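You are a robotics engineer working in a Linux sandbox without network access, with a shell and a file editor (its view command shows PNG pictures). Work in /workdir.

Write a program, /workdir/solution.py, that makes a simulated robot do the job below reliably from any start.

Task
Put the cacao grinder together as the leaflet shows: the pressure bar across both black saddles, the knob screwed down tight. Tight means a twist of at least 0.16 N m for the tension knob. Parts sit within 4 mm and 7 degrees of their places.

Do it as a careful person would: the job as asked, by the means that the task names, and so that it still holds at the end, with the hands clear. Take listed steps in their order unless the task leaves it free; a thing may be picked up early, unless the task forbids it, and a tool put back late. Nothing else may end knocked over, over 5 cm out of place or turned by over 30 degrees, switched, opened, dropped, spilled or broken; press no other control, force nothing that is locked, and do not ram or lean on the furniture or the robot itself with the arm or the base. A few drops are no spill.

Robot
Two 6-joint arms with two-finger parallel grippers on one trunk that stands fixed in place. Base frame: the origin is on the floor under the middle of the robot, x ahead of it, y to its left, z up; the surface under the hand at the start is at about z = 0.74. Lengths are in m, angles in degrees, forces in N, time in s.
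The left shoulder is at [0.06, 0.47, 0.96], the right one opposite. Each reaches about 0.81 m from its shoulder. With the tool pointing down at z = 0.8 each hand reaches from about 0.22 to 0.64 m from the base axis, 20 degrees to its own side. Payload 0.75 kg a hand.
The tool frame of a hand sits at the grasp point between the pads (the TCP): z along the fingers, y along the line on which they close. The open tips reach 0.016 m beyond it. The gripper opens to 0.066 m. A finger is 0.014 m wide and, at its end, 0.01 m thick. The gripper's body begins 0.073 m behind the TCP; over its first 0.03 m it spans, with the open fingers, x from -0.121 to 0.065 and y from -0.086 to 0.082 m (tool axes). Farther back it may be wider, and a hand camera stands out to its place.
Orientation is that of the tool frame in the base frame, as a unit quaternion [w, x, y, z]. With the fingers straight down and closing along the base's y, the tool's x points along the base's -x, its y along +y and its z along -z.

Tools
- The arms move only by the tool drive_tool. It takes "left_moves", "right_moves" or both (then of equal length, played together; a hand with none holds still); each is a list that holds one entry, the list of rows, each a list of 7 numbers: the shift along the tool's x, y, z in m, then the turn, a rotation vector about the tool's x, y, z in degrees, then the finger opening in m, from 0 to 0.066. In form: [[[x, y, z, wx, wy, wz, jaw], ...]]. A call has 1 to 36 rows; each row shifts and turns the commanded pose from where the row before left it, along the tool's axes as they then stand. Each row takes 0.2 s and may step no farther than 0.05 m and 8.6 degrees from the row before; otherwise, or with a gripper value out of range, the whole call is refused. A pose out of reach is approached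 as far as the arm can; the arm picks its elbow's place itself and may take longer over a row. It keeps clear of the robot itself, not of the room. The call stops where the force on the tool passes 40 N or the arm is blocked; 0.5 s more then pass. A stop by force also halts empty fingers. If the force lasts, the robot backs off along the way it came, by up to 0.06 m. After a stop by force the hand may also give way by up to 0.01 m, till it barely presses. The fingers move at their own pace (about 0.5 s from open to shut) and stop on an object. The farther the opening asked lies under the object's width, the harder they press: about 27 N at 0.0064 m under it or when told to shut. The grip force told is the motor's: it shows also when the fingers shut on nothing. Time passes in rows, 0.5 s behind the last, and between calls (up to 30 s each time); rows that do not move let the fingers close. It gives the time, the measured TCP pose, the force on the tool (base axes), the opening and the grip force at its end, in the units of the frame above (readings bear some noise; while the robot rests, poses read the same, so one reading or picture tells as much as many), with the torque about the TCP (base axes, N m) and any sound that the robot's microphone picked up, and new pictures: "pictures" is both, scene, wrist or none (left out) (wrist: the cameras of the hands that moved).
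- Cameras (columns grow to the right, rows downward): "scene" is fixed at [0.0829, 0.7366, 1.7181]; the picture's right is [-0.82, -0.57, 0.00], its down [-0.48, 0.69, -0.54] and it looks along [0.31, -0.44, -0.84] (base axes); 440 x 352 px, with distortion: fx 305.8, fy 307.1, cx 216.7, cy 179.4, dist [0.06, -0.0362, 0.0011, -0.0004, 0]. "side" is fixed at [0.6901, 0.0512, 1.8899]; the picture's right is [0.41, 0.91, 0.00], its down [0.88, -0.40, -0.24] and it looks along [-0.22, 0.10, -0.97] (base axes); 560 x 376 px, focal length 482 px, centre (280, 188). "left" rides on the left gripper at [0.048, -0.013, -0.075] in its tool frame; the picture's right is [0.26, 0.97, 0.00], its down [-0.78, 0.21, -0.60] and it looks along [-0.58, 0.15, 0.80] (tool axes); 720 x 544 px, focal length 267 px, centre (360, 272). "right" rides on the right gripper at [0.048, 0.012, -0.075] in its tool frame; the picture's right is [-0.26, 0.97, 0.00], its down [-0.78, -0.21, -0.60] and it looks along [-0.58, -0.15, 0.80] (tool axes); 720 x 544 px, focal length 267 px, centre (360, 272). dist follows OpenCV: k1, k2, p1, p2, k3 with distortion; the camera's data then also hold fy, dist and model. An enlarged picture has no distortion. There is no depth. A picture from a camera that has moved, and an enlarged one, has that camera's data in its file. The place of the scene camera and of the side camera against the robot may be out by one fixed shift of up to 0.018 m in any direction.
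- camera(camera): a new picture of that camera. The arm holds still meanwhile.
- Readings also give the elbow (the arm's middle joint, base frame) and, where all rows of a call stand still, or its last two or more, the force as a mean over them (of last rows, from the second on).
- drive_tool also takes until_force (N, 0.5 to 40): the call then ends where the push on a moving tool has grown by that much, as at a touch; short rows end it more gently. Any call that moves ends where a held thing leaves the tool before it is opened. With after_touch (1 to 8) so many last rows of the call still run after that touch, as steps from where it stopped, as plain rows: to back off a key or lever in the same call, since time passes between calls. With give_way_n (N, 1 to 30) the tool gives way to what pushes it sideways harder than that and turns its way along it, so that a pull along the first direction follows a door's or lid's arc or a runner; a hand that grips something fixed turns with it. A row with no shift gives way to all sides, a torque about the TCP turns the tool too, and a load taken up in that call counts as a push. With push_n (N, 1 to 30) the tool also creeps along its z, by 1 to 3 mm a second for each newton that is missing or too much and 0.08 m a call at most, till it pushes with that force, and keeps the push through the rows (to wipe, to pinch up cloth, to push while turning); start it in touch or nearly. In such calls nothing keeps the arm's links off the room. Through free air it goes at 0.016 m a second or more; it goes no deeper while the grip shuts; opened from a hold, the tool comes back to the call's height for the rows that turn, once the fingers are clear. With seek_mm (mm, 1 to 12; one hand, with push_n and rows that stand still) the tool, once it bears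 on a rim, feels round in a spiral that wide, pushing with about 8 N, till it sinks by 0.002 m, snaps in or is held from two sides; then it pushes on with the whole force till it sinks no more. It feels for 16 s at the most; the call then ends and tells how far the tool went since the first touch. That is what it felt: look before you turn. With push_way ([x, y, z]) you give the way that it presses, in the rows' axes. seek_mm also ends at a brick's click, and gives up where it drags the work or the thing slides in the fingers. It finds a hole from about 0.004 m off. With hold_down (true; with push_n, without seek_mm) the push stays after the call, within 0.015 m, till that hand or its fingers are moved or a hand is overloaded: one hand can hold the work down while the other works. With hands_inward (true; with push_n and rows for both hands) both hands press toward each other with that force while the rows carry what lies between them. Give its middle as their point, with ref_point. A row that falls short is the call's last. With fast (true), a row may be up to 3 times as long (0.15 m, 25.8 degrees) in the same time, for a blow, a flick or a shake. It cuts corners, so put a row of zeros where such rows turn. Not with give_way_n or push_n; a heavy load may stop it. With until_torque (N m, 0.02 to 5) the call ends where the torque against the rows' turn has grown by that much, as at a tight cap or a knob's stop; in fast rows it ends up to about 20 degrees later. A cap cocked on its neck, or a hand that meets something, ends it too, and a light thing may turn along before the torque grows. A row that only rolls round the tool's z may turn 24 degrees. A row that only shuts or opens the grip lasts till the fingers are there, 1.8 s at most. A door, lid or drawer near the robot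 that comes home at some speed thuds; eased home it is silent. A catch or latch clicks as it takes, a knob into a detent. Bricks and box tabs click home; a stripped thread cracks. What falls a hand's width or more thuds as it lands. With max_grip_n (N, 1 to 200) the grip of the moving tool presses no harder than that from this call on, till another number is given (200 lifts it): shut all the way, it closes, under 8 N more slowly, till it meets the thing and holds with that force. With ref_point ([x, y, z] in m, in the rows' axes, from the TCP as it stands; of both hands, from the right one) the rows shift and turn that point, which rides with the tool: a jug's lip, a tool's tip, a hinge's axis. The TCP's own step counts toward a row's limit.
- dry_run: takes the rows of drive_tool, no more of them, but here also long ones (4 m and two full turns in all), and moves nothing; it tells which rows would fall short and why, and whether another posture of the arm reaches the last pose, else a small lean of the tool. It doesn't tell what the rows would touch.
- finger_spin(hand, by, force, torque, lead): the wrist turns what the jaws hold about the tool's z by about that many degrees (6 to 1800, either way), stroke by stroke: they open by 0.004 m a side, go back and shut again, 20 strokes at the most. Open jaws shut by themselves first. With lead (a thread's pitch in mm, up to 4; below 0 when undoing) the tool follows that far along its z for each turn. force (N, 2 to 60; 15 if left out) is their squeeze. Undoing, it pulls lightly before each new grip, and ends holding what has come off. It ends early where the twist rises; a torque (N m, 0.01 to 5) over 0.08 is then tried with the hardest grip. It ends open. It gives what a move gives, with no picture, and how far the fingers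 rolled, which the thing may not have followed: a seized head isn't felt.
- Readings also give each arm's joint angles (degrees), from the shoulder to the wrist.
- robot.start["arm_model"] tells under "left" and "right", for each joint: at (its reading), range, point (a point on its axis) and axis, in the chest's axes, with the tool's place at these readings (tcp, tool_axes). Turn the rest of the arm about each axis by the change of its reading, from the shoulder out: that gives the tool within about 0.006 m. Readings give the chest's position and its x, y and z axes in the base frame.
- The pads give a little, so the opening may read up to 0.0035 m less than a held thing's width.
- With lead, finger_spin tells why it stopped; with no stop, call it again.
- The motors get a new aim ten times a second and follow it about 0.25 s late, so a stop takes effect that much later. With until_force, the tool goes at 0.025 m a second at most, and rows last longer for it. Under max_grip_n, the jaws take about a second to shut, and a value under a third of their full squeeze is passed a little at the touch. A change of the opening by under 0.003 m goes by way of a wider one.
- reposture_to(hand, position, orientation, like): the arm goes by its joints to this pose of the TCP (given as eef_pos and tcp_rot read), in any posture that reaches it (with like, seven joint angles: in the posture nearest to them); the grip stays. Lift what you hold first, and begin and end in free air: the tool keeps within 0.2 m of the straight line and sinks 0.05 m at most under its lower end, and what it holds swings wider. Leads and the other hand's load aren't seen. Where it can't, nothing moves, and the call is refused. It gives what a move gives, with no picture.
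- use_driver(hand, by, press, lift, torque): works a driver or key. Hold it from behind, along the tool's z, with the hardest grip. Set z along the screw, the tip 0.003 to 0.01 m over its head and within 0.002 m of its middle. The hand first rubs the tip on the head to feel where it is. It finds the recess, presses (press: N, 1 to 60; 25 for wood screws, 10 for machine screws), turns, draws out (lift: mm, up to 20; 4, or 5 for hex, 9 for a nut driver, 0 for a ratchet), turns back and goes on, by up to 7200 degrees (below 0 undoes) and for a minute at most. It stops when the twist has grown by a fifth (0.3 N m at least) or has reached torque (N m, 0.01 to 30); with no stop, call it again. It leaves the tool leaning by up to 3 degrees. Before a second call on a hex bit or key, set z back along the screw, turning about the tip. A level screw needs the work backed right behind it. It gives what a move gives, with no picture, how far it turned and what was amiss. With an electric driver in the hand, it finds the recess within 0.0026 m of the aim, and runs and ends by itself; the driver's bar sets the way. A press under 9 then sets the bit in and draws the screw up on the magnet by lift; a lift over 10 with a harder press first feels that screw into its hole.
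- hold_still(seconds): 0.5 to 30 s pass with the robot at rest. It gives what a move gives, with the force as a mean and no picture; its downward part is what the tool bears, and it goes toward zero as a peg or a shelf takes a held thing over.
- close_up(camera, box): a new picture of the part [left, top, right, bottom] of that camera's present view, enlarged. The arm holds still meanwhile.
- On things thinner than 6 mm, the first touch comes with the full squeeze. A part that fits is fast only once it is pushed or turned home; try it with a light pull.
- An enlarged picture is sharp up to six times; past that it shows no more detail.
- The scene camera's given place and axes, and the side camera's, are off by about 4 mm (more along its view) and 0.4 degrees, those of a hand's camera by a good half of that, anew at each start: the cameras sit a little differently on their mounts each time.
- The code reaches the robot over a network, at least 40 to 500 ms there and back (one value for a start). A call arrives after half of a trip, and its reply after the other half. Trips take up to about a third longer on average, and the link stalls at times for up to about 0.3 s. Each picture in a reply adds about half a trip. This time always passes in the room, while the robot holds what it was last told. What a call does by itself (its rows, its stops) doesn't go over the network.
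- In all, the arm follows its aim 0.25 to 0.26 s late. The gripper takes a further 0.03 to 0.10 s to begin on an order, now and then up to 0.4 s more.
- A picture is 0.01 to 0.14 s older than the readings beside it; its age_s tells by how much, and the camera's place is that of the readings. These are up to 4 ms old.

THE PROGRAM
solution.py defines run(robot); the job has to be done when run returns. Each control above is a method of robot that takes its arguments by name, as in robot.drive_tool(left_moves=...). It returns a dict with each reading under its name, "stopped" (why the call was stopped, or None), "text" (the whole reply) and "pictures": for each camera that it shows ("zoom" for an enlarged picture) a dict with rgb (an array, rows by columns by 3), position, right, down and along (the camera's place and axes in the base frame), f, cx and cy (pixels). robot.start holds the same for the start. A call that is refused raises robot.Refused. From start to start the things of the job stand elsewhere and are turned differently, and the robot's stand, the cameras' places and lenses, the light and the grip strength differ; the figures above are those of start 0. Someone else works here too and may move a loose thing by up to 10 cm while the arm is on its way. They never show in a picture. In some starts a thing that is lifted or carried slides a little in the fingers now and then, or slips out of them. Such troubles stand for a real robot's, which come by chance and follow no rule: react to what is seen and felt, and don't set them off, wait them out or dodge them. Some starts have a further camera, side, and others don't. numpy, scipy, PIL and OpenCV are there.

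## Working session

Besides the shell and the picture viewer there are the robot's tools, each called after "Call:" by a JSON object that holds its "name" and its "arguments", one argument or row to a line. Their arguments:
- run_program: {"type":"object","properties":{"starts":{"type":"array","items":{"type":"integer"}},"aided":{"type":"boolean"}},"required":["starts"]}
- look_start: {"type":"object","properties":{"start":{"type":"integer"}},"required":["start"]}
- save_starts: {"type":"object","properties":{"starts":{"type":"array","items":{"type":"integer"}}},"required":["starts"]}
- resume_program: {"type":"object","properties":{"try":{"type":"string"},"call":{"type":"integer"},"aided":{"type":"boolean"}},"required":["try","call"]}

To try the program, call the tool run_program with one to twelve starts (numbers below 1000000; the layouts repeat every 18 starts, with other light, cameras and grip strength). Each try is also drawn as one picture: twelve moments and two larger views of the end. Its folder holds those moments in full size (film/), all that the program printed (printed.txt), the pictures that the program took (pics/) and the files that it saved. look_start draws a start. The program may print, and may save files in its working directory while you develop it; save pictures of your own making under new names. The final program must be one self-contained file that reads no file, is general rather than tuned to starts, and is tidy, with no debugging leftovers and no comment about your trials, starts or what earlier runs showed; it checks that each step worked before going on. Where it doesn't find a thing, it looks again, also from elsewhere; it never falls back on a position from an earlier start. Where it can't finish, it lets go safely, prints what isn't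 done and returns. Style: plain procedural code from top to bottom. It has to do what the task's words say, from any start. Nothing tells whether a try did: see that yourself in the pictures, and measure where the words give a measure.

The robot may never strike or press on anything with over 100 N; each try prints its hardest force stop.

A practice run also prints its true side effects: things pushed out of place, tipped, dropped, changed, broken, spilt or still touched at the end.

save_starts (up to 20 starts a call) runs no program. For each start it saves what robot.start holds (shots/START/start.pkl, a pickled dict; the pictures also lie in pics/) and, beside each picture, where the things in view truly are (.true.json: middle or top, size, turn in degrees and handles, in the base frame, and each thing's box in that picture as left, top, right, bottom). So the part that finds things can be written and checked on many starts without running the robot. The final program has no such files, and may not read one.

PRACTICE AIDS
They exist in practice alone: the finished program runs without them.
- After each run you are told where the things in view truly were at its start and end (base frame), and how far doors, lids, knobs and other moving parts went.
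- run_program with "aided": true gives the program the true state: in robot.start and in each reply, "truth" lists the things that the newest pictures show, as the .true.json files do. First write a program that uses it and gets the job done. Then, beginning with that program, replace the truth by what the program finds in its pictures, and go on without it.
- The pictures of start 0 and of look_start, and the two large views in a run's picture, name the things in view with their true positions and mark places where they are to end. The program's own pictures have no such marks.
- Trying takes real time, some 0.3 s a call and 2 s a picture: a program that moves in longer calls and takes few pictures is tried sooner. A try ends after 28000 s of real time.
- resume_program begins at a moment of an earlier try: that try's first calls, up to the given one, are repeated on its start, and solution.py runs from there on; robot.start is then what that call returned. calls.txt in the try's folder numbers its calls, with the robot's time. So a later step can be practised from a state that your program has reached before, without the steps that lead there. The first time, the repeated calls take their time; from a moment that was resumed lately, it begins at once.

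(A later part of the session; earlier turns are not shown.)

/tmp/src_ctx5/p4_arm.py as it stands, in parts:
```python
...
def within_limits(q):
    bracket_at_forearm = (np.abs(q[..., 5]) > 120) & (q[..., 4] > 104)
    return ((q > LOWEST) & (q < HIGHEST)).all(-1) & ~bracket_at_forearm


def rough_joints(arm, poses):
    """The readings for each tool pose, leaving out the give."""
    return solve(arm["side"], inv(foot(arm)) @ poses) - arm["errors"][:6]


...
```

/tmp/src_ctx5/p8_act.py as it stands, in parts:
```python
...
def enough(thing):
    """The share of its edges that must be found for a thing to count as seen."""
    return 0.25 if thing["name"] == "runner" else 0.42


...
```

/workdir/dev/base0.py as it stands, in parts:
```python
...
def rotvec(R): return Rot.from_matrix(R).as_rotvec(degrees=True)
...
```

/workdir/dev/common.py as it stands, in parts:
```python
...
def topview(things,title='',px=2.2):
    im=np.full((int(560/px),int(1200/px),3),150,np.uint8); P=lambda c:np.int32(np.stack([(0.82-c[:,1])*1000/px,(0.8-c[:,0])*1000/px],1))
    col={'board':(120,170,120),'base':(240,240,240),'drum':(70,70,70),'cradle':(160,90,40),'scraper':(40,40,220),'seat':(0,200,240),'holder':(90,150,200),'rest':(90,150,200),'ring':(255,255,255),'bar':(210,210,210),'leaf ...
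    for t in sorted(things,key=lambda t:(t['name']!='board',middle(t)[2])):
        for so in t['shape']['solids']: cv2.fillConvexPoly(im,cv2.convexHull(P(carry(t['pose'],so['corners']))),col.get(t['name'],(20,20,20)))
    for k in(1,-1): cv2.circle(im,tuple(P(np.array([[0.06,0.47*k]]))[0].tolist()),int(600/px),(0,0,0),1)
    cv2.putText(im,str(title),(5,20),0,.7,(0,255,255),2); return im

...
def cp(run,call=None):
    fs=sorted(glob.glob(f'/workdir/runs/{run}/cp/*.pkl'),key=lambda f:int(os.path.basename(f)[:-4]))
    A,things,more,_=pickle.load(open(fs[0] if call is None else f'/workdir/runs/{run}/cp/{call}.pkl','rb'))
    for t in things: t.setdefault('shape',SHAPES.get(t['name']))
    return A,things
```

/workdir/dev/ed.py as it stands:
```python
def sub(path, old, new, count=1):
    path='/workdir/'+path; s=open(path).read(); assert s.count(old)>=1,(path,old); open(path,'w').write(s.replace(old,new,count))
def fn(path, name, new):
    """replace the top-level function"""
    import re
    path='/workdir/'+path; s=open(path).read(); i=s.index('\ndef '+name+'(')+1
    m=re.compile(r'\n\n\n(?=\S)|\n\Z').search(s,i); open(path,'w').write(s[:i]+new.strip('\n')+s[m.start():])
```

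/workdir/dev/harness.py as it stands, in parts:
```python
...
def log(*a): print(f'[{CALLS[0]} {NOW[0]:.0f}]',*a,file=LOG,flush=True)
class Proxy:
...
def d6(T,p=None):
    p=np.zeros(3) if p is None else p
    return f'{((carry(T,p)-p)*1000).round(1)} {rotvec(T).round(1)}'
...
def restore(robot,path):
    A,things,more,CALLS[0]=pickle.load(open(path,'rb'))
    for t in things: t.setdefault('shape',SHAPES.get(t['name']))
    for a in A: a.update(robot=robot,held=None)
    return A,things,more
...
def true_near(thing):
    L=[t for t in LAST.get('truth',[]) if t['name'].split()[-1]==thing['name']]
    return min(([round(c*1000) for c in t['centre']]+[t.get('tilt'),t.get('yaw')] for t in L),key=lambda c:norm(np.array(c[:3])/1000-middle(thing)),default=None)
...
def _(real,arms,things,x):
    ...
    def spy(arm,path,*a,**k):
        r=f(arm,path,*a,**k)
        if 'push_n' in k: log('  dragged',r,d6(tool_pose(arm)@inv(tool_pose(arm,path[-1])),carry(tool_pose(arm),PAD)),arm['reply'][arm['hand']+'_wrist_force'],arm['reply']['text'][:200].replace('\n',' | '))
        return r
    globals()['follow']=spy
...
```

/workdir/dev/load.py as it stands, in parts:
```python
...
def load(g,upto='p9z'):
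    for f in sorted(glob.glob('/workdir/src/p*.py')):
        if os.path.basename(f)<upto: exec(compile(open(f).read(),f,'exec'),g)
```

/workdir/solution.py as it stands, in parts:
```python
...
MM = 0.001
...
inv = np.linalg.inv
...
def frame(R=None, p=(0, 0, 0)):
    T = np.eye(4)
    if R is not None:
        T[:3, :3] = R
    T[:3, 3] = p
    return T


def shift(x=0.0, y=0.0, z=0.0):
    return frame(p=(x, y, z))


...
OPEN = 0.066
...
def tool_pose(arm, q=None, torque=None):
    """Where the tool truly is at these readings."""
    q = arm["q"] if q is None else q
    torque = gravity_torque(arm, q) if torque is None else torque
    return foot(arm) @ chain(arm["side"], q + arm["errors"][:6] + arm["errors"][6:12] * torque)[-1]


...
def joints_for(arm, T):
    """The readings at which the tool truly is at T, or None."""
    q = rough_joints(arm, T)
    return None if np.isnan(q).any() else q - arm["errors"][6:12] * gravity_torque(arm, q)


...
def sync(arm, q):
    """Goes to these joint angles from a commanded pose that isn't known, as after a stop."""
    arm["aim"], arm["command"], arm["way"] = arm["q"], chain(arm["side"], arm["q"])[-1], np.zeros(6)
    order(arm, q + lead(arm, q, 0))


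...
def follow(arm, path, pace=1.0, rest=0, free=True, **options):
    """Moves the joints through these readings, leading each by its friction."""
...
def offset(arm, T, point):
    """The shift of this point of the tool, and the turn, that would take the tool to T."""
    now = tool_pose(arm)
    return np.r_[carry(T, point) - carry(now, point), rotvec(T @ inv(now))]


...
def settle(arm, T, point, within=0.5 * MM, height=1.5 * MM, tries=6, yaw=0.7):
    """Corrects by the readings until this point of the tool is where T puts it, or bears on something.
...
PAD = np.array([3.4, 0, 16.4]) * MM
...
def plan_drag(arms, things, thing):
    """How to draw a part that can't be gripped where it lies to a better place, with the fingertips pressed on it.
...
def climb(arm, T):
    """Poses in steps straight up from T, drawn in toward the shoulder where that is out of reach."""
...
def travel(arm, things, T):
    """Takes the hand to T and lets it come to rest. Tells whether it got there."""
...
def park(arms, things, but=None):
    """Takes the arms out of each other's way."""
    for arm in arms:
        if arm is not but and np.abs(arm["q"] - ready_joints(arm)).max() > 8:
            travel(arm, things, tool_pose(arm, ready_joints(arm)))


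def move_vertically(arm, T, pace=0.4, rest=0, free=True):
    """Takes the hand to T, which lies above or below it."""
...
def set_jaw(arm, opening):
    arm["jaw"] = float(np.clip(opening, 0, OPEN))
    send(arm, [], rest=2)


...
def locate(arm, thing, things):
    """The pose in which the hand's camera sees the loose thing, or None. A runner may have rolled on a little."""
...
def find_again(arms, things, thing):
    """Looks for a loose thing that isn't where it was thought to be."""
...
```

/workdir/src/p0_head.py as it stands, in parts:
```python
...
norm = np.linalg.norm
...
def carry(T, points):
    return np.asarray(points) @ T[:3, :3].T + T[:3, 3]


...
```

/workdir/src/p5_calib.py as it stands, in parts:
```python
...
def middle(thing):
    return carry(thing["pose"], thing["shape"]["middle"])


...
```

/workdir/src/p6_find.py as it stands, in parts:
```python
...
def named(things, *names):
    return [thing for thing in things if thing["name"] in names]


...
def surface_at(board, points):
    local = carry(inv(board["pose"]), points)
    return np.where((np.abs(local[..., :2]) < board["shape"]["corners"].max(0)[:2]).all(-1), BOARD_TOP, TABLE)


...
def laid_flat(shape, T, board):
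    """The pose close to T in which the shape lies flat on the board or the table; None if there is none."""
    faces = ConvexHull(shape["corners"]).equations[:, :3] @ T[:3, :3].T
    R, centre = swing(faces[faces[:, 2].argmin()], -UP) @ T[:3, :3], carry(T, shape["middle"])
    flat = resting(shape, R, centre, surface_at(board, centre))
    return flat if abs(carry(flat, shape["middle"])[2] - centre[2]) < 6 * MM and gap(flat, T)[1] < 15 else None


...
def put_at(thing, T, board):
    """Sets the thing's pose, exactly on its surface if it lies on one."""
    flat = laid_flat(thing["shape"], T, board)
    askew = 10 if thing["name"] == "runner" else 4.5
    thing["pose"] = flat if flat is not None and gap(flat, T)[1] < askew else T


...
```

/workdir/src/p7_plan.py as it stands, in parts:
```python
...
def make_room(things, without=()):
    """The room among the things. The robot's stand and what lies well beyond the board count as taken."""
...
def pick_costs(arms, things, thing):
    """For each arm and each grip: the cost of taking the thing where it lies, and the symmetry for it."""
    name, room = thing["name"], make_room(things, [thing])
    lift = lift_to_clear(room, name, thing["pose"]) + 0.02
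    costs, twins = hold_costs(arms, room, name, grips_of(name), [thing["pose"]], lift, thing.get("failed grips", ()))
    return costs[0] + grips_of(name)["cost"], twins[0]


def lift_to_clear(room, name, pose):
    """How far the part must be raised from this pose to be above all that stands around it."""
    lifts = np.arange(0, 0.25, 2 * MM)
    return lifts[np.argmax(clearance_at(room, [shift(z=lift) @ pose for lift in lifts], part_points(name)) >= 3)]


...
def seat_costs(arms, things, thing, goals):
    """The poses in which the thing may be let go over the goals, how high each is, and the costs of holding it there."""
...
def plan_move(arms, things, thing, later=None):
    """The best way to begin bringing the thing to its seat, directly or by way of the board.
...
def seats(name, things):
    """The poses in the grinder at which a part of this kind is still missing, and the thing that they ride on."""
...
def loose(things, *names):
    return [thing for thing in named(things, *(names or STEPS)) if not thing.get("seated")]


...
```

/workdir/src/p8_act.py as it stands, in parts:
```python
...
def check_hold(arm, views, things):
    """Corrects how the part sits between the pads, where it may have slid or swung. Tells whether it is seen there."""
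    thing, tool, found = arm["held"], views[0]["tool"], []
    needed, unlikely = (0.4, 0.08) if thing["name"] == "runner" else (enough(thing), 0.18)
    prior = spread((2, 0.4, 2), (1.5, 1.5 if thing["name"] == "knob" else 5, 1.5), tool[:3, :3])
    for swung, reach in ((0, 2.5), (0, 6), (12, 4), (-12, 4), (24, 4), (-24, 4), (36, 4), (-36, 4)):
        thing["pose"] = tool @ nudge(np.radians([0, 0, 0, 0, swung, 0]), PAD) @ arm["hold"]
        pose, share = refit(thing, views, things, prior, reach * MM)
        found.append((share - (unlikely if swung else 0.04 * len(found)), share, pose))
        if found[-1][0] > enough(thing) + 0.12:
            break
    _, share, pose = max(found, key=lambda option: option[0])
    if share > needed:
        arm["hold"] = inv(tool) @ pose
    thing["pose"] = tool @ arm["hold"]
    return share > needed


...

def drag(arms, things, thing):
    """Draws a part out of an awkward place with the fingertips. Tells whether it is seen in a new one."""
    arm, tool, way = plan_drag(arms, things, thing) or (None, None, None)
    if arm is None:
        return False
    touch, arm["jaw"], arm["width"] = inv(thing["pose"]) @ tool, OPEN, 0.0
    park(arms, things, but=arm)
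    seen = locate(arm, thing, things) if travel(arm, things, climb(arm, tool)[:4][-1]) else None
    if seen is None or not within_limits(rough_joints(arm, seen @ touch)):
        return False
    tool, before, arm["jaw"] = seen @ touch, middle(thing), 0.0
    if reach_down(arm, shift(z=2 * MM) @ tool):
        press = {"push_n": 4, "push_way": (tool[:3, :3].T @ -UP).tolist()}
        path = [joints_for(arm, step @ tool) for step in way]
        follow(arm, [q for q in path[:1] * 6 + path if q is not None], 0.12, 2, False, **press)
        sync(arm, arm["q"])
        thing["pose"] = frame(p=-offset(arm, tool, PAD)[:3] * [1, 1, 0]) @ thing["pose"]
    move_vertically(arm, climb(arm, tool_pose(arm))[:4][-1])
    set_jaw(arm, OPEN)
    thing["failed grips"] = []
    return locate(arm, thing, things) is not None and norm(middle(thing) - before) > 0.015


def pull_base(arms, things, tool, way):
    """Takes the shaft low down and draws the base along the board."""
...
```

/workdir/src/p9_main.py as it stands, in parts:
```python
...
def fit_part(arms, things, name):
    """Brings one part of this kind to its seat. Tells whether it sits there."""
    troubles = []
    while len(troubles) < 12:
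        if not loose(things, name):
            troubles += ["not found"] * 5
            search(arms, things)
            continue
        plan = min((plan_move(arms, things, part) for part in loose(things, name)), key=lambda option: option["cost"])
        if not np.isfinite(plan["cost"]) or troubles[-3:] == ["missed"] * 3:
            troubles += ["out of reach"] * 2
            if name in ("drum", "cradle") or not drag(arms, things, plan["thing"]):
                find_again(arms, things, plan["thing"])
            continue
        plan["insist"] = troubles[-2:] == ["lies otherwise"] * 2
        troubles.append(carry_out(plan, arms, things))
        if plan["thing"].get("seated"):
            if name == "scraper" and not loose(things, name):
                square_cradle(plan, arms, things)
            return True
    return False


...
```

```bash
cd /workdir; python - <<'E'
import sys; sys.path.insert(0,'dev')
from ed import *
sub('src/p8_act.py','if found[-1][0] > enough(thing) + 0.12:','if found[-1][0] > needed + unlikely - 0.03:')
E
cd dev; sed -n '/^def cp/,/^def /p' common.py; cat > t17.py <<'E'
from common import *
arms,things=cp('040_start46',671)[:2]
x=loose(things,'bar')[0]; b=named(things,'board')[0]
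print(middle(x),rotvec(x['pose']),carry(x['pose'],x['shape']['corners'])[:,2].min(), surface_at(b,carry(x['pose'],x['shape']['corners'])).min())
room=make_room(things,[x]); print('lift',lift_to_clear(room,'bar',x['pose']))
pick=pick_costs(arms,things,x)[0]; print(pick.min(1))
t,d,c,tw=seat_costs(arms,things,x,seats('bar',things)[0]); print(c.min((0,2)))
print(plan_move(arms,things,x)['cost'])
print([(t['name'],(middle(t)*1000).round()) for t in things if not t.get('seated')])
cv2.imwrite('/tmp/a.png',topview(things,0,2.2)[...,::-1])
E
python t17.py;  grep -E "PLAN|DRAG|DONE|TROUBLE" ../runs/040_start46/log.txt | sed -n '/DRAG/,$p' | head -8 | cut -c1-150
```

```text
def cp(run,call=None):
    fs=sorted(glob.glob(f'/workdir/runs/{run}/cp/*.pkl'),key=lambda f:int(os.path.basename(f)[:-4]))
    A,things,more,_=pickle.load(open(fs[0] if call is None else f'/workdir/runs/{run}/cp/{call}.pkl','rb'))
    for t in things: t.setdefault('shape',SHAPES.get(t['name']))
    return A,things
[ 0.363 -0.157  0.758] [-6.116 -6.299 90.235] 0.7510674345034549 0.754
lift 0.006
[inf inf]
[0.6   3.652]
inf
[('base', array([427., 149., 862.])), ('board', array([476., 114., 747.])), ('holder', array([ 564., -246.,  774.])), ('rest', array([359., 415., 758.])), ('leaflet', array([819.,  91., 875.])), ('seat', array([332., -11., 758.])), ('knob', array([ 491., -232.,  766.])), ('seat', array([630., 259., 758.])), ('bar', array([ 363., -157.,  758.])), ('spring', array([306., 480., 764.]))]
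[671 1118] DRAG PLAN bar [ 363. -157.  758.] ('right', -15, array([ 38., -12.,  11.]), [[-40.0, 0.0], [-60.0, -35.0]])
[685 1176] DRAGGED False [ 311. -182.  759.] [311, -186, 759, 0, -82.0]
[693 1186] PLAN bar right 31.3 relay tilt -11 0 w 22 from [ 317. -183.  755.] to [ 318. -117.  759.] cpu 317
[696 1193] TROUBLE bar lies otherwise  [311, -186, 759, 0, -82.0]
[696 1193] PLAN bar left 5.3 final tilt 30 30 w 22 from [ 316. -184.  759.] to [427. 149. 914.] cpu 318
[736 1250] DONE bar  seated [424, 146, 913, 1, -92.0]
[736 1250] PLAN seat left 2.9 final tilt 8 7 w 26 from [332. -11. 758.] to [429. 151. 922.] cpu 325
[765 1305] DONE seat  seated [424, 146, 922, 1, 138.0]
```

```bash
cd /workdir; cat src/p6_find.py | sed -n 1,414p
```

```text
# ---------------------------------------------------------------- finding the things

CELL = 3 * MM
GRID = np.stack(np.meshgrid(np.arange(0.2, 0.85, CELL), np.arange(-0.5, 0.95, CELL), indexing="ij"), -1)
TONES = np.float32([[1 / 3, -0.5, 1], [1 / 3, 1, 0], [1 / 3, -0.5, -1]])
# The ways in which each kind of thing can lie: its tilt (a rotation vector), and after how many degrees about
# the vertical it looks the same again.
RESTS = {
    "ring": [((0, 0, 0), 1), ((40, 0, 0), 360)],
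    "seat": [((0, 0, 0), 1), ((40, 0, 0), 360)],
    "spring": [((0, 0, 0), 1), ((90, 0, 0), 180)],
    "knob": [((0, 0, 0), 72), ((180, 0, 0), 72), ((60, 0, 0), 360)],
    "runner": [((0, 90, 0), 180), ((25, 0, 0), 360)],
    "saddle": [((0, 0, 0), 180), ((180, 0, 0), 180), ((90, 0, 0), 360), ((0, 18, 0), 360), ((0, 90, 0), 360)],
    "scraper": [((85, 0, 0), 360), ((0, 0, 0), 180), ((180, 0, 0), 180), ((0, 88, 0), 360), ((97, 0, 0), 360)],
    "bar": [((0, 0, 0), 180), ((90, 0, 0), 180)],
    "cradle": [((0, 0, 0), 180)], "drum": [((0, 0, 0), 1)], "base": [((0, 0, 0), 90)],
    "holder": [((0, 0, 0), 180)], "rest": [((0, 0, 0), 180)],
}


def make_thing(name, pose):
    return {"name": name, "shape": SHAPES[name], "pose": pose}


def named(things, *names):
    return [thing for thing in things if thing["name"] in names]


def all_but(things, *left_out):
    """The things that stand on the board or the table, apart from these."""
    return [thing for thing in things if not any(thing is other for other in left_out) and thing["name"] != "board"]


def forget_pictures(views, keep=6):
    """Frees the working copies of the pictures when they pile up."""
    if sum(bool(view["blurred"]) for view in views) > keep:
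        for view in views:
            view["blurred"].clear()


def surface_at(board, points):
    local = carry(inv(board["pose"]), points)
    return np.where((np.abs(local[..., :2]) < board["shape"]["corners"].max(0)[:2]).all(-1), BOARD_TOP, TABLE)


def resting(shape, R, spot, surface):
    """The pose in which the shape, turned by R, lies on the surface with its middle over the spot."""
    centre = R @ shape["middle"]
    return frame(R, (spot[0] - centre[0], spot[1] - centre[1], surface - (shape["corners"] @ R[2]).min()))


def upright(T, height):
    return frame(swing(T[:3, 2], UP) @ T[:3, :3], (*T[:2, 3], height))


def shows(view, points, things=()):
    """Which points lie in the picture with nothing known in front of them."""
    flat, eye = points.reshape(-1, 3), view["pose"][:3, 3]
    good = in_picture(view, project(view, flat)) & ((flat - eye) @ view["pose"][:3, 2] > 0.02)
    for shape, T in in_the_way(view["blockers"] + placed(things), eye, flat[good]):
        good[good] = first_hit(shape, T, eye, flat[good] - eye) > 1
    return good.reshape(points.shape[:-1])


def tones(view, pixels):
    """Brightness, greenness and warmth at these pixels; the table has (0, 0, 0) and the board a greenness of 1."""
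    return (sample(blurred(view, 0.8), pixels) @ TONES - view["arm"]["grey"]) / view["arm"]["vivid"]


def from_above(view, height, things=()):
    """The picture's tones laid out at this height, and where they are valid."""
    points = np.dstack([GRID, np.broadcast_to(height, GRID.shape[:2])])
    sight = view["pose"][:3, 3] - points
    valid = (unit(sight)[..., 2] > 0.5) & (norm(sight, axis=-1) < 0.6)
    valid[valid] = shows(view, points[valid], things)
    return tones(view, project(view, points)), cv2.erode(np.uint8(valid), np.ones((3, 3))) > 0


def smooth(image, sigma):
    return cv2.GaussianBlur(np.float32(image), (0, 0), sigma / CELL)


def mean_from_above(views, height, things=()):
    """The views' average tones from above, and how many views went into it."""
    total, count = 0, 0
    for view in views:
        image, valid = from_above(view, height, things)
        total, count = total + image * valid[..., None], count + valid
    return total / np.maximum(count, 1)[..., None], count


def balance_colours(arm, views):
    """Keeps how the two big surfaces, the grey table and the green board, look to this arm's camera."""
    arm["grey"], arm["vivid"] = 0, 1
    seen = np.vstack([image[valid & (GRID[..., 0] > 0.3)] for image, valid in (from_above(view, TABLE) for view in views)])
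    green = seen[:, 1] > np.mean(np.percentile(seen[:, 1], [25, 92]))
    arm["grey"] = np.median(seen[~green], axis=0)
    arm["vivid"] = np.r_[1, [np.median(seen[green, 1]) - arm["grey"][1]] * 2]


def rough_spots(views):
    """Where the base, the drum and the cradle about are, told by their colours."""
    image, count = mean_from_above(views, BOARD_TOP + 0.05)
    light, green, warm = np.moveaxis(image, -1, 0)
    near = smooth(green > 0.5, 0.08) > 0.15
    ways = np.radians(np.arange(0, 360, 15))
    around = [np.roll(smooth(light, 0.006), (round(0.088 / CELL * np.cos(a)), round(0.088 / CELL * np.sin(a))), (0, 1))
              for a in ways]
    spots = {}
    for name, score in (("cradle", smooth(-warm, 0.03)), ("base", np.percentile(around, 25, axis=0) - smooth(light, 0.025)),
                        ("drum", smooth(np.minimum(-light, 0.5) - 0.5 * np.abs(green), 0.04))):
        free = near & (GRID[..., 0] > 0.36) & (count > 0)
        for spot in spots.values():
            free &= norm(GRID - spot, axis=-1) > 0.15
        spots[name] = GRID[free][score[free].argmax()]
    return spots


def find_board(views, things):
    image, count = mean_from_above(views, BOARD_TOP, things)
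    green = cv2.morphologyEx(np.uint8(image[..., 1] > 0.5), cv2.MORPH_OPEN, np.ones((4, 4)))
    for thing in things:
        green |= norm(GRID - thing["pose"][:2, 3], axis=-1) < 0.04
    _, labels, stats, _ = cv2.connectedComponentsWithStats(cv2.morphologyEx(green, cv2.MORPH_CLOSE, np.ones((15, 15))))
    (x, y), sides, angle = cv2.minAreaRect(np.float32(GRID[labels == 1 + stats[1:, 4].argmax()]))
    board = make_thing("board", frame(rot(z=angle + 90 * (sides[0] < sides[1])), (x, y, BOARD_TOP)))
    board["pose"] = fit(views, placed([board]), spread((20, 20, 0.01), (0.001, 0.001, 3)), 0.012, placed(things))[0] @ board["pose"]
    return board


def map_big_things(arms, wide, sharp):
    """Finds the base, the drum, the cradle and the board, and calibrates the arms on them."""
    things = []
    for name, spot in rough_spots(wide).items():
        poses = [frame(rot(z=yaw), (*spot, BOARD_TOP)) for yaw in np.arange(0, RESTS[name][0][1], 10)]
        views = clear_views(wide, np.r_[spot, BOARD_TOP + 0.05], 0.07, [], 4)
        things.append(make_thing(name, max(poses, key=lambda T: sum(
            score for view in views for score, _ in slide_search(view, [(SHAPES[name], T)], 0.07)))))
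    for reach, views in ((0.07, wide), (0.03, wide), (0.008, wide), (0.006, sharp), (0.003, sharp)):
        if len(things) == 3 and views is sharp:
            things.append(find_board(wide, things))
        sightings = []
        for view in views:
            sightings += filter(None, (sighting(view, thing, things, reach) for thing in things))
            view["blurred"].clear()
        calibrate(arms, things, sightings)
        for view in wide + sharp:
            place_view(view)
    for thing in things:
        thing["pose"] = upright(thing["pose"], BOARD_TOP)
    return things, sightings


def stand_out(views, board, things):
    """How clearly each place on the table differs from the bare surface in all the views that show it."""
    height = surface_at(board, np.dstack([GRID, GRID[..., 0]]))
    total, count = 0.3 * np.log(0.1), 0.3
    for view in views:
        image, valid = from_above(view, height + 2 * MM, things + [board])
        for surface in (height == TABLE, height == BOARD_TOP):
            usual = np.median(image[surface & valid], axis=0) if (surface & valid).sum() > 300 else None
            valid &= ~surface | (usual is not None)
            image[surface] -= 0 if usual is None else usual
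        bare = valid * np.exp(-norm(image / [0.6, 0.4, 0.6], axis=-1) ** 2)
        image -= smooth(image * bare[..., None], 0.025) / (smooth(bare, 0.025)[..., None] + 0.02)
        fine = image[..., 0] - smooth(image[..., 0], 0.004)
        odd = np.hypot(norm(image / [1.2, 1.2, 2.5], axis=-1), np.sqrt(smooth(fine ** 2 * valid, 0.003)) / 0.3)
        total, count = total + valid * np.log(np.minimum(odd, 1) + 0.05), count + valid
    return np.exp(total / count), height


def clear_views(views, point, radius, things, count):
    """The sharpest views, from different places, in which the surroundings of the point are not hidden."""
    around = point + radius * np.array([(0, 0, 0), (1, 0, 0), (-1, 0, 0), (0, 1, 0), (0, -1, 0), (0, 0, 0.7)])
    worth = []
    for view in views:
        sight = view["pose"][:3, 3] - point
        sharpness = min(view["f"] / norm(sight), 5000) ** 0.5
        worth.append(shows(view, around, things).mean() ** 2 * sharpness * np.clip(unit(sight)[2] + 0.2, 0, 1))
    chosen = []
    for i in np.argsort(worth)[::-1]:
        if worth[i] > 0.3 * max(worth) and all(gap(views[i]["pose"], other["pose"])[0] > 0.02 for other in chosen):
            chosen.append(views[i])
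    return chosen[:count]


def look_of(thing, views, others):
    """The middle tones of what the views show where the thing should be, and how much its brightness changes in 1.2 mm."""
    found = [np.zeros((1, 4))]
    for view in views:
        outline, eye = project(view, carry(thing["pose"], thing["shape"]["corners"])), view["pose"][:3, 3]
        pixels = np.stack(np.meshgrid(*np.linspace(outline.min(0), outline.max(0), 24).T), -1).reshape(-1, 2)
        rays = pixel_rays(view, pixels)
        depth = first_hit(thing["shape"], thing["pose"], eye, rays)
        on = np.flatnonzero(depth < 9)
        on = on[shows(view, eye + rays[on] * depth[on, None], others)]
        steps = np.array([(0, 0), (1, 0), (0, 1), (-1, 0), (0, -1)]) * 1.2 * MM * view["f"] / norm(middle(thing) - eye)
        seen = tones(view, pixels + steps[:, None])[:, on]
        found.append(np.column_stack([seen[0], np.abs(seen[1:] - seen[0])[..., 0].mean(0)]))
    return np.median(np.vstack(found), axis=0)


def stone_blackened(view, point):
    """The view with the speckled stone near the point painted black, which leaves only its outline."""
    zoom = min(1, 1.6 * norm(point - view["pose"][:3, 3]) / (view["f"] * MM))
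    light = cv2.resize(blurred(view, 0.8).mean(2), None, fx=zoom, fy=zoom, interpolation=cv2.INTER_AREA)
    per_mm = zoom * view["f"] * MM / norm(point - view["pose"][:3, 3])
    gx, gy = cv2.Sobel(light, -1, 1, 0) * per_mm / 8, cv2.Sobel(light, -1, 0, 1) * per_mm / 8
    xx, xy, yy = (cv2.GaussianBlur(product, (0, 0), 1.3 * per_mm) for product in (gx * gx, gx * gy, gy * gy))
    speckled = np.uint8((xx + yy) / 2 - np.hypot((xx - yy) / 2, xy) > 0.04 ** 2)
    for way, size in ((cv2.MORPH_CLOSE, 3), (cv2.MORPH_OPEN, 8), (cv2.MORPH_ERODE, 2)):
        speckled = cv2.morphologyEx(speckled, way, cv2.getStructuringElement(cv2.MORPH_ELLIPSE, (int(size * per_mm) | 1,) * 2))
    speckled = cv2.resize(255 * speckled, view["rgb"].shape[1::-1]) > 127
    return {**view, "rgb": view["rgb"] * ~speckled[..., None], "blurred": {}}


def lying_prior():
    """What is known of a pose from its lying on the table, where it may lean on something."""
    return spread((10, 10, 4), (6, 6, 20))


def laid_flat(shape, T, board):
    """The pose close to T in which the shape lies flat on the board or the table; None if there is none."""
    faces = ConvexHull(shape["corners"]).equations[:, :3] @ T[:3, :3].T
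    R, centre = swing(faces[faces[:, 2].argmin()], -UP) @ T[:3, :3], carry(T, shape["middle"])
    flat = resting(shape, R, centre, surface_at(board, centre))
    return flat if abs(carry(flat, shape["middle"])[2] - centre[2]) < 6 * MM and gap(flat, T)[1] < 15 else None


def fit_lying(shape, T, views, board, blockers, reach):
    """The share of edges found and the pose in which a loose thing is seen; it lies flat unless it clearly doesn't."""
    motion, share = best_fit(views, [(shape, T)], lying_prior(), reach, blockers)
    results = [(share, share, motion @ T)]
    for flat in (laid_flat(shape, motion @ T, board), laid_flat(shape, T, board)):
        if flat is not None:
            motion, share = best_fit(views, [(shape, flat)], spread((8, 8, 1), (0.5, 0.5, 15)), reach, blockers)
            results.append((share + 0.07, share, motion @ flat))
    return max(results, key=lambda result: result[0])[1:]


def put_at(thing, T, board):
    """Sets the thing's pose, exactly on its surface if it lies on one."""
    flat = laid_flat(thing["shape"], T, board)
    askew = 10 if thing["name"] == "runner" else 4.5
    thing["pose"] = flat if flat is not None and gap(flat, T)[1] < askew else T


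def identify(name, spot, reach, views, board, others):
    """The pose in which a thing of this kind near the spot best fits the views, and its share of edges found."""
    shape, blockers, guesses = SHAPES[name], placed(others), []
    views = clear_views(views, spot + UP * 0.01, 0.6 * shape["reach"], others, 3)
    if not views:
        return 0.0, None
    eye, plain = views[0]["pose"][:3, 3], [stone_blackened(view, spot) if name == "runner" else view for view in views]
    for tilt, period in RESTS[name]:
        for yaw in np.arange(0, period, 15 if shape["reach"] < 0.05 else 10):
            R = rot(z=yaw) @ rot(*tilt)
            T = resting(shape, R, spot, spot[2])
            for score, slide in slide_search(plain[0], [(shape, T)], reach, blockers, 2):
                sight = carry(slide @ T, shape["middle"]) - eye
                for surface in (BOARD_TOP, TABLE):
                    height = carry(T, shape["middle"])[2] + surface - spot[2]
                    at = eye + sight * (height - eye[2]) / sight[2]
                    if surface in surface_at(board, at + 0.012 * np.array([(1, 1, 0), (-1, -1, 0), (1, -1, 0), (-1, 1, 0)])):
                        guesses.append((score, resting(shape, R, at, surface)))
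    guesses = [(score + sum(found[0] for view in plain[1:] for found in slide_search(view, [(shape, T)], 4 * MM, blockers)), T)
               for score, T in sorted(guesses, key=lambda guess: -guess[0])[:16]]
    results = [(0.0, None)]
    for _, T in sorted(guesses, key=lambda guess: -guess[0])[:4]:
        motion, share, _ = fit(views, [(shape, T)], lying_prior(), 6 * MM, blockers, most=150)
        results.append((share, motion @ T))
    share, T = max(results, key=lambda result: result[0])
    return fit_lying(shape, T, views, board, blockers, 3 * MM) if share > 0.2 else (share, T)


# Lowest and highest brightness, greenness and warmth of each kind of loose thing, and how many there are.
LOOKS = {
    "scraper": ((-1.2, -3, 3.5), (0.5, -0.9, 10), 2), "seat": ((-1.2, 1.1, 3.5), (0.6, 3.5, 11), 2),
    "bar": ((-0.1, -0.6, -1.4), (1.5, 0.5, 0.9), 1), "ring": ((0.1, -0.5, -1.2), (1.5, 0.6, 1), 1),
    "knob": ((-2, -0.5, -1.2), (-0.25, 0.4, 0.5), 1), "saddle": ((-2, -0.5, -1.2), (-0.2, 0.4, 0.5), 2),
    "runner": ((-1, -0.4, -0.7), (0.15, 0.35, 0.7), 2), "spring": ((-0.9, -0.3, -0.7), (0.3, 0.6, 0.7), 1),
}
WOOD = (-0.5, -0.4, 1.6), (0.6, 0.9, 5)
GRAINY = {"runner": 0.25, "spring": 0.15}  # stone and coils look grainy, and show fewer of their edges by this share


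def find_fixtures(wide, views, things):
    """Adds the holder and the rest as obstacles. They are the two big patches of wood."""
    board, found = named(things, "board")[0], []
    image = mean_from_above(wide, BOARD_TOP + 0.015, all_but(things))[0]
    wooden = cv2.morphologyEx(np.uint8(((WOOD[0] < image) & (image < WOOD[1])).all(-1)), cv2.MORPH_OPEN, np.ones((5, 5)))
    _, labels, stats, _ = cv2.connectedComponentsWithStats(wooden)
    for label, name in itertools.product(1 + np.argsort(-stats[1:, 4])[:3], ("holder", "rest")):
        spot = np.r_[GRID[labels == label].mean(0), BOARD_TOP]
        if surface_at(board, spot) == BOARD_TOP:
            found.append((*identify(name, spot, 0.02, views, board, all_but(things)), name))
    for share, T, name in sorted(found, key=lambda option: -option[0]):
        if share > 0.3 and not named(things, name) and not covered(T[:3, 3], all_but(things)):
            things.append(make_thing(name, upright(T, BOARD_TOP)))


def find_leaflet(odd, board):
    """The leaflet as an obstacle: the biggest patch behind the board, leaning away from the robot."""
    far = board["pose"][0, 3] + board["shape"]["corners"][:, 1].max()
    patch = np.uint8((odd > 0.15) & (GRID[..., 0] > far + 0.02))
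    patch = cv2.morphologyEx(cv2.morphologyEx(patch, cv2.MORPH_CLOSE, np.ones((3, 3))), cv2.MORPH_OPEN, np.ones((13, 13)))
    count, labels, stats, _ = cv2.connectedComponentsWithStats(patch)
    if count < 2:
        return []
    outline = cv2.convexHull(np.float32(GRID[labels == 1 + stats[1:, 4].argmax()]))[:, 0]
    corners = [(x + lean, y, TABLE + height) for x, y in outline for lean, height in ((0, 0), (0.075, 0.27))]
    return [{"name": "leaflet", "shape": model(hull(np.array(corners) / MM)), "pose": np.eye(4)}]


def promising_spots(odd, height, board, things):
    """The middles of the patches that stand out, clearest first, apart from what is known."""
    odd = smooth(cv2.morphologyEx(np.float32(odd), cv2.MORPH_OPEN, np.ones((3, 3))), 0.006)
    front = board["pose"][0, 3] - board["shape"]["corners"][:, 1].max()
    peaks = (odd >= cv2.dilate(odd, np.ones((7, 7)))) & (odd > 0.16) & (GRID[..., 0] > front - 0.015)
    spots = np.column_stack([GRID[peaks], height[peaks]])[np.argsort(-odd[peaks])]
    return [spot for spot in spots if not covered(spot, things)]


def covered(spot, things, margin=4 * MM):
    return any(cv2.pointPolygonTest(cv2.convexHull(np.float32(carry(T, shape["corners"])[:, :2])),
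                                    spot[:2].tolist(), True) > -margin for shape, T in placed(things))


def kinds_by_colour(spot, views, things):
    """The kinds whose colour shows around the spot."""
    patch = spot + 3 * MM * np.array([[(x, y, 1) for x in range(-3, 4) for y in range(-3, 4)]])
    seen = [tones(view, project(view, patch))[0] for view in clear_views(views, spot + UP * 0.005, 0.01, things, 3)]
    seen = np.vstack(seen) if seen else np.full((1, 3), np.inf)
    return [name for name, (low, high, _) in LOOKS.items()
            if ((seen + 0.15 > low) & (seen - 0.15 < high)).all(1).mean() > 0.08]


def has_its_colour(thing, views, others, margin=0.0):
    look, (low, high, _) = look_of(thing, views, others), LOOKS[thing["name"]]
    grainy = look[3] > 0.06 - margin
    return (look[:3] + margin > low).all() and (look[:3] - margin < high).all() and (grainy or thing["name"] not in GRAINY)


def try_kind(name, spot, views, board, things):
    """The thing of this kind that lies at the spot, if one fits there in shape and colour; else None."""
    share, T = identify(name, spot, 0.006 + SHAPES[name]["reach"], views, board, things)
    thing = {**make_thing(name, T), "share": share}
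    if share < min(enough(thing), 0.38):
        return None
    put_at(thing, T, board)
    views = clear_views(views, middle(thing), 0.6 * thing["shape"]["reach"], things, 3)
    return thing if has_its_colour(thing, views, things) and covered(spot, [thing], 0.012) else None


def missing(things):
    return [name for name, (_, _, count) in LOOKS.items() if len(named(things, name)) < count]


def find_parts(wide, views, things):
    """Adds the missing parts that the views show to the list: sure finds at once, then the best of the rest."""
    board = named(things, "board")[0]

    def accept(thing):
        if thing["name"] in missing(things) and not any(overlap(thing, other) for other in all_but(things)):
            things.append(thing)

    for kinds in (set(LOOKS) - {"spring"}, set(LOOKS)):
        odd, height = stand_out(wide, board, all_but(things))
        if not named(things, "leaflet"):
            things += find_leaflet(odd, board)
        doubtful = []
        for spot in promising_spots(odd, height, board, all_but(things))[:40]:
            others, wanted = all_but(things), kinds & set(missing(things))
            if wanted and not covered(spot, others):
                names = [name for name in kinds_by_colour(spot, views, others) if name in wanted]
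                found = sorted(filter(None, (try_kind(name, spot, views, board, others) for name in names)), key=doubt)
                if found and doubt(found[0]) < 0.4:
                    accept(found[0])
                doubtful += found
                forget_pictures(views, 8)
        for thing in sorted(doubtful, key=doubt):
            accept(thing)


def doubt(thing):
    """The share of a thing's edges that were not found, allowing for the kinds that show fewer."""
    return 1 - thing["share"] - GRAINY.get(thing["name"], 0)


def enough(thing):
    """The share of its edges that must be found for a thing to count as seen."""
    return {"runner": 0.25, "spring": 0.3, "bar": 0.34}.get(thing["name"], 0.42)


def overlap(thing, other):
    """Whether the two take up the same room, by a good part of the smaller one."""
    small, big = sorted((thing, other), key=lambda one: one["shape"]["reach"])
    points = carry(inv(big["pose"]) @ small["pose"], (small["shape"]["corners"] + small["shape"]["middle"]) / 2)
    planes = ConvexHull(big["shape"]["corners"]).equations
    return ((points @ planes[:, :3].T + planes[:, 3]).max(1) < 0).mean() > 0.3


def face_front(base, views, things):
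    """Turns the base's frame so that the side with the red button is its front."""
    patch = MM * np.array([(x, -101, z) for x in range(30, 62, 3) for z in range(20, 60, 3)])
    redness = []
    for T in (base["pose"] @ turn(z=yaw) for yaw in (0, 90, 180, 270)):
        points = carry(T, patch)
        seen = [tones(view, project(view, points)[None])[0, shows(view, points, things)] for view in views]
        redness.append((sum(((found[:, 2] > 2.5) & (found[:, 1] < -0.6)).sum() for found in seen), T))
    base["pose"] = max(redness, key=lambda pair: pair[0])[1]
```

```bash
cd /workdir; python - <<'E'
import sys; sys.path.insert(0,'dev')
from ed import *
fn('src/p6_find.py','put_at','''def put_at(thing, T, board):
    """Sets the thing's pose, exactly on its surface unless one side of it clearly lies higher than the other."""
    flat = laid_flat(thing["shape"], T, board)
    leans = flat is None or np.ptp(thing["shape"]["corners"] @ (flat - T)[2, :3]) > 8 * MM
    thing["pose"] = T if leans else flat
''')
E
cat > dev/probe_drag2.py <<'E'
import sys; sys.path.insert(0,'/workdir/dev')
from load import load; load(globals()); exec(open('/workdir/dev/harness.py').read())
def run(robot):
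    robot=Proxy(robot)
    arms,things,more=restore(robot,'/workdir/runs/040_start32/cp/450.pkl')
    for a in arms: sync(a,a['q'])
    arm=arms[1]; x=min(loose(things,'scraper'),key=lambda t:-middle(t)[1])
    park(arms,things,but=arm)
    real_poses=pressing_poses
    for sign,depth in ((-1,0.012),(1,0.012),(1,0.018)):
        globals()['pressing_poses']=lambda t:(lambda P:P[np.sign(P[:,2,0])==sign])(real_poses(t))
        r=plan_drag([arm],things,x)
        if r is None: continue
        _,tool,way=r; touch,arm['jaw']=inv(x['pose'])@tool,OPEN
        travel(arm,things,climb(arm,tool)[:4][-1]); seen=locate(arm,x,things); log('before',true_near(x))
        if seen is None: continue
        tool,arm['jaw']=seen@touch,0.0
        move_vertically(arm,shift(z=0.016)@tool); settle(arm,shift(z=0.012)@tool,PAD,1.5*MM,6*MM,2)
        pressed=shift(z=-depth)@tool
        move_vertically(arm,pressed,0.15,free=False)
        path=[q for q in (joints_for(arm,step@pressed) for step in way) if q is not None]
        for i,q in enumerate(path[1:]):
            follow(arm,[q],0.1,0,False); log('  step',i,(-offset(arm,way[i+1]@tool,PAD)[:3]*1000).round(1),arm['reply']['right_wrist_force'])
        x['pose']=frame(p=-offset(arm,tool,PAD)[:3]*[1,1,0])@x['pose']
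        sync(arm,arm['q']); move_vertically(arm,climb(arm,tool_pose(arm))[:4][-1]); set_jaw(arm,OPEN)
        if locate(arm,x,things) is None:
            x['pose']=seen
            if locate(arm,x,things) is None: find_again(arms,things,x); x=min(loose(things,'scraper'),key=lambda t:-middle(t)[1])
        log('after',true_near(x),(middle(x)*1000).round(),pick_costs(arms,things,x)[0].min(1))
        if middle(x)[0]<0.615: break
E
cp dev/probe_drag2.py solution.py; cat dev/load.py
```

```text
import glob,os
def load(g,upto='p9z'):
    for f in sorted(glob.glob('/workdir/src/p*.py')):
        if os.path.basename(f)<upto: exec(compile(open(f).read(),f,'exec'),g)
```

Call:
{"name": "resume_program", "arguments": {
  "try": "040_start32",
  "call": 450,
  "aided": true
}}

```text
start 32: the program ran to its end; ended at 814 s after 53 calls; force stops 0; side effects: none; picture: runs/044_start32/film.png
truly, at the start (base frame, m): grinder base middle [0.561, 0.264, 0.858], turned -91.0 degrees; grinder drum middle [0.602, 0.58, 0.79], turned 101.0 degrees; thrust ring middle [0.721, 0.3, 0.744], turned 124.0 degrees; runner cradle middle [0.594, 0.048, 0.783], turned -91.0 degrees; stone runner middle [0.412, 0.606, 0.784], turned -91.0 degrees; runner saddle middle [0.522, -0.072, 0.773], turned 99.0 degrees; drum scraper middle [0.647, -0.146, 0.759], turned -81.0 degrees; spring seat middle [0.438, 0.413, 0.758], turned 95.0 degrees; stone runner middle [0.371, 0.465, 0.78], turned -163.0 degrees; runner saddle middle [0.569, -0.181, 0.766], turned 94.0 degrees; drum scraper middle [0.653, -0.059, 0.759], turned 53.0 degrees; spring seat middle [0.374, 0.202, 0.758], turned -122.0 degrees; pressure bar middle [0.394, -0.037, 0.759], turned -66.0 degrees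; pressure spring middle [0.567, 0.396, 0.764], turned -69.0 degrees; tension knob middle [0.405, 0.131, 0.766], turned -91.0 degrees; scraper holder middle [0.601, -0.097, 0.774], turned -91.0 degrees
truly, at the end (base frame, m): grinder base middle [0.497, 0.271, 0.858], turned -90.0 degrees; grinder drum middle [0.498, 0.271, 0.864], turned 141.0 degrees; thrust ring middle [0.497, 0.271, 0.882], turned -157.0 degrees; runner cradle middle [0.498, 0.271, 0.875], turned -89.0 degrees; stone runner middle [0.497, 0.327, 0.896], turned 91.0 degrees; runner saddle middle [0.439, 0.286, 0.848], turned -96.0 degrees; drum scraper middle [0.647, -0.146, 0.759], turned -81.0 degrees; spring seat middle [0.438, 0.413, 0.758], turned 95.0 degrees; stone runner middle [0.498, 0.219, 0.866], turned -89.0 degrees; runner saddle middle [0.499, 0.222, 0.889], turned 90.0 degrees; drum scraper middle [0.595, -0.019, 0.759], turned 54.0 degrees; spring seat middle [0.374, 0.202, 0.758], turned -122.0 degrees; pressure bar middle [0.394, -0.037, 0.759], turned -66.0 degrees; pressure spring middle [0.567, 0.396, 0.764], turned -69.0 degrees; tension knob middle [0.405, 0.131, 0.766], turned -91.0 degrees; scraper holder middle [0.604, -0.096, 0.774], turned -90.0 degrees
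```

```bash
cd /workdir; d=$(ls -d runs/* | tail -1); echo $d; cut -c1-170 $d/log.txt
```

```text
runs/044_start32
[451 739]   order moved [-1.8 -1.2  0.5]
[452 740]   order moved [-0.9 -0.5 -0.5]
[454 745]   travel left True [ 0.8  0.7 -1.8] [ 0.2  0.1 -0.2] q [  0. -22. 105.  -0.  97.  -0.]
[454 745] DRAG PLAN scraper [653. -65. 759.] ('right', -45, array([6., 5., 9.]), [[-28.0, 28.0], [-28.0, 28.0]])
[456 754]   order moved [-2.3 -2.  -7.4]
[456 754]   travel right True [-0.5  0.6 -7.5] [-0.1  0.4  0. ] q [ 43.  62.  43. -32.  40.  83.]
[460 756]   crept [-0.5 -0.8 -1.9]
[460 756]   lying scraper [ 0.2 -0.8 -0.8] [-0.  -0.  -0.2] vs flat [ 0.   0.  -0.8] [ 0.  0. -0.] 0.86
[460 756] before [653, -59, 759, 85, 53.0]
[461 758]    vert z 790.3 [1.7 2.3 6.6] F [-9.0, -7.6, 4.5] w 0.0 lag [-0.1 -0.5 -0.6 -0.3 -0.2  0.3]
[463 760]   settle [ 1.7  2.3 10.6] -> [-1.6 -2.9 -9.7] [-0.4  0.5 -0.3] 2
[464 762]    vert z 762.3 [ 3.9  2.9 14.8] F [-8.7, -6.1, 11.3] w 0.0 lag [-0.   0.6 -0.9  0.1  0.1  0.8]
[465 763]   step 0 [ 7.7 -2.4  2.2] [-5.3, -7.6, 10.0]
[466 765]   step 1 [ 7.6 -1.9  2.1] [-12.6, -15.7, 11.0]
[467 766]   step 2 [ 7.8 -1.8  2.2] [-2.2, -5.7, 9.9]
[468 767]   step 3 [ 8.9 -3.4  2.1] [1.7, -2.3, 9.3]
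[469 768]   step 4 [ 8.  -3.2  2. ] [-7.8, -11.0, 10.3]
[470 769]   step 5 [ 7.4 -1.6  2.2] [5.0, 4.0, 8.1]
[471 770]   step 6 [ 7.  -1.   2.2] [-12.9, -16.9, 13.1]
[472 771]   step 7 [ 7.  -0.7  2.1] [-11.8, -16.1, 12.6]
[474 774]    vert z 836.6 [1.5 0.4 3.5] F [15.4, 17.3, -5.4] w 0.0 lag [-0.  -2.8 -0.9  0.2  0.6 -0.3]
[475 776]   jaw 66.0 66.1 0.1
[479 778]   crept [ 0.2 -0.   1.3]
[479 778]   lying scraper [0.2 0.8 0. ] [0.  0.  0.6] vs flat [ 0.2 -0.1 -0. ] [ 0. -0. -0.] 0.8
[479 778] after [631, -31, 759, 85, 54.0] [632. -38. 759.] [inf inf]
[479 778] DRAG PLAN scraper [632. -38. 759.] ('right', 40, array([-4.,  5.,  5.]), [[-39.0, 10.0], [-39.0, 10.0]])
[481 786]   order moved [-2.6 -2.3 -7.5]
[481 786]   travel right True [-0.1 -2.4 -5.9] [-0.1  0.4 -0.1] q [ 39.  55.  55.   5.  30. 148.]
[483 788]   lying scraper [-0.7 -0.1 -1.1] [-0. -0. -0.] vs flat [ 0.   0.  -1.1] [ 0.  0. -0.] 0.73
[483 788] before [631, -31, 759, 85, 54.0]
[484 790]    vert z 786.9 [ 0.8 -1.   2.7] F [-12.8, -9.8, 3.3] w 0.0 lag [ 0.  -0.2 -1.2 -0.1  0.   0.2]
[485 791]   settle [ 0.8 -1.   6.7] -> [ 0.7 -0.6  0.7] [ 0.2 -0.2 -0. ] 1
[486 793]    vert z 758.9 [ 5.4  3.8 17.6] F [-12.5, -11.6, 11.5] w 0.0 lag [-0.   0.8 -0.7 -0.2  0.   0.1]
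[487 794]   step 0 [7.6 0.4 5.8] [16.7, 12.1, 0.7]
[488 796]   step 1 [ 8.  -0.6  5.7] [17.3, 11.5, 5.1]
[489 798]   step 2 [12.2 -1.4  5.5] [14.7, 9.0, 9.6]
[490 800]   step 3 [6.4 0.5 5.9] [14.7, 11.7, 1.2]
[491 802]   step 4 [6.2 2.7 5.5] [-9.3, -9.3, 12.6]
[492 803]   step 5 [6.3 2.9 5.4] [14.2, 12.3, 10.8]
[493 804]   step 6 [5.3 2.6 5.6] [-9.1, -9.3, 10.2]
[494 805]   step 7 [5.4 2.9 5.5] [2.0, 2.0, 13.3]
[496 808]    vert z 836.4 [-0.4 -0.2 -3.8] F [-2.8, -1.0, -6.0] w 0.0 lag [-0.  -3.2 -0.7 -0.6  0.1  0.5]
[497 810]   jaw 66.0 65.6 0.1
[503 814]   crept [0.9 0.4 2.4]
[503 814]   lying scraper [-2.1 -0.7 -0.7] [-0.  0. -0.] vs flat [ 0.  -0.  -0.7] [-0. -0. -0.] 0.79
[503 814] after [595, -19, 759, 85, 54.0] [596. -25. 759.] [8.34  inf]
```

```bash
cd /workdir; python - <<'E'
import sys; sys.path.insert(0,'dev')
from ed import *
fn('src/p8_act.py','drag','''def drag(arms, things, thing):
    """Draws a part out of an awkward place with the fingertips. Tells whether it is seen in a new one.

    The soft arm presses with a few newtons when it is aimed a little way into the part."""
    arm, tool, way = plan_drag(arms, things, thing) or (None, None, None)
    if arm is None:
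        return False
    touch, arm["jaw"] = inv(thing["pose"]) @ tool, OPEN
    park(arms, things, but=arm)
    seen = locate(arm, thing, things) if travel(arm, things, climb(arm, tool)[:4][-1]) else None
    if seen is None or not within_limits(rough_joints(arm, seen @ touch)):
        return False
    tool, before, arm["jaw"] = seen @ touch, middle(thing), 0.0
    move_vertically(arm, shift(z=0.016) @ tool)
    settle(arm, shift(z=0.016) @ tool, PAD, 1.5 * MM, 8 * MM, 2)
    move_vertically(arm, shift(z=-0.012) @ tool, 0.15, free=False)
    pressed, path = tool_pose(arm), [joints_for(arm, shift(z=-0.012) @ step @ tool) for step in way[1:]]
    follow(arm, [q for q in path if q is not None], 0.1, 2, free=False)
    thing["pose"], thing["failed grips"] = frame(p=-offset(arm, pressed, PAD)[:3] * [1, 1, 0]) @ thing["pose"], []
    sync(arm, arm["q"])
    move_vertically(arm, climb(arm, tool_pose(arm))[:4][-1])
    set_jaw(arm, OPEN)
    return locate(arm, thing, things) is not None and norm(middle(thing) - before) > 0.015
''')
sub('src/p9_main.py','''            troubles += ["out of reach"] * 2
            if name in ("drum", "cradle") or not drag(arms, things, plan["thing"]):
                find_again(arms, things, plan["thing"])
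''','''            if not troubles or name in ("drum", "cradle") or not drag(arms, things, plan["thing"]):
                find_again(arms, things, plan["thing"])
            troubles.append("out of reach")
''')
sub('src/p9_main.py','while len(troubles) < 12:','while len(troubles) < 14:')
sub('dev/harness.py',"if 'push_n' in k: log('  dragged',r,d6(tool_pose(arm)@inv(tool_pose(arm,path[-1])),carry(tool_pose(arm),PAD)),arm['reply'][arm['hand']+'_wrist_force'],arm['reply']['text'][:200].replace('\\n',' | '))","if a[:1]==(0.1,): log('  dragged',r,d6(tool_pose(arm)@inv(tool_pose(arm,path[-1])),carry(tool_pose(arm),PAD)),arm['reply'][arm['hand']+'_wrist_force'])")
E
cat runs/03[6-9]*/log.txt runs/040*/log.txt | grep TROUBLE | awk '{$1="";$2="";print}' | sed 's/\[.*//' | sort | uniq -c | sort -rn; for d in runs/039* runs/040*; do grep -B14 "over askew" $d/log.txt | grep -E "hold change|lower|over askew|carrier" | tail -8 | sed "s|^|${d:5} |" | cut -c1-140; done | head -70
```

```text
      7   TROUBLE runner askew in the hand 
      3   TROUBLE seat missed 
      3   TROUBLE runner stuck 
      3   TROUBLE runner slipped 
      2   TROUBLE seat askew in the hand 
      2   TROUBLE scraper missed 
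      2   TROUBLE ring missed 
      2   TROUBLE bar lies otherwise 
      1   if r is None else 'TROUBLE',x
      1   TROUBLE seat not there 
      1   TROUBLE scraper slipped 
      1   TROUBLE scraper not there 
      1   TROUBLE saddle seat not there 
      1   TROUBLE runner seat not there 
      1   TROUBLE runner not there 
      1   TROUBLE knob not there 
      1   TROUBLE knob no way seated 
      1   TROUBLE knob askew in the hand 
      1   TROUBLE drum slipped seated 
      1   TROUBLE drum not there 
      1   TROUBLE cradle slipped 
      1   TROUBLE bar not there 
      1   TROUBLE bar askew in the hand 
039_start34 [751 1304]   hold change (tool axes) [ 0. -0.  0.] [ 0.  0. -0.] False
039_start34 [751 1304]  over askew in the hand
040_start32 [309 526]   hold change (tool axes) [ 0. -0.  0.] [-0. -0. -0.] False
040_start32 [309 526]  over askew in the hand
040_start36 [235 326]   hold change (tool axes) [-0. -0.  0.] [-0. -0.  0.] False
040_start36 [235 326]  over askew in the hand
040_start36 [306 434]   hold change (tool axes) [0. 0. 0.] [-0.  0.  0.] False
040_start36 [306 434]  over askew in the hand
040_start46 [870 1478]   hold change (tool axes) [ 0.  0. -0.] [-0. -0. -0.] False
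040_start46 [870 1478]  over askew in the hand
040_start50 [343 552]   hold change (tool axes) [0. 0. 0.] [-0. -0.  0.] False
040_start50 [343 552]  over askew in the hand
```

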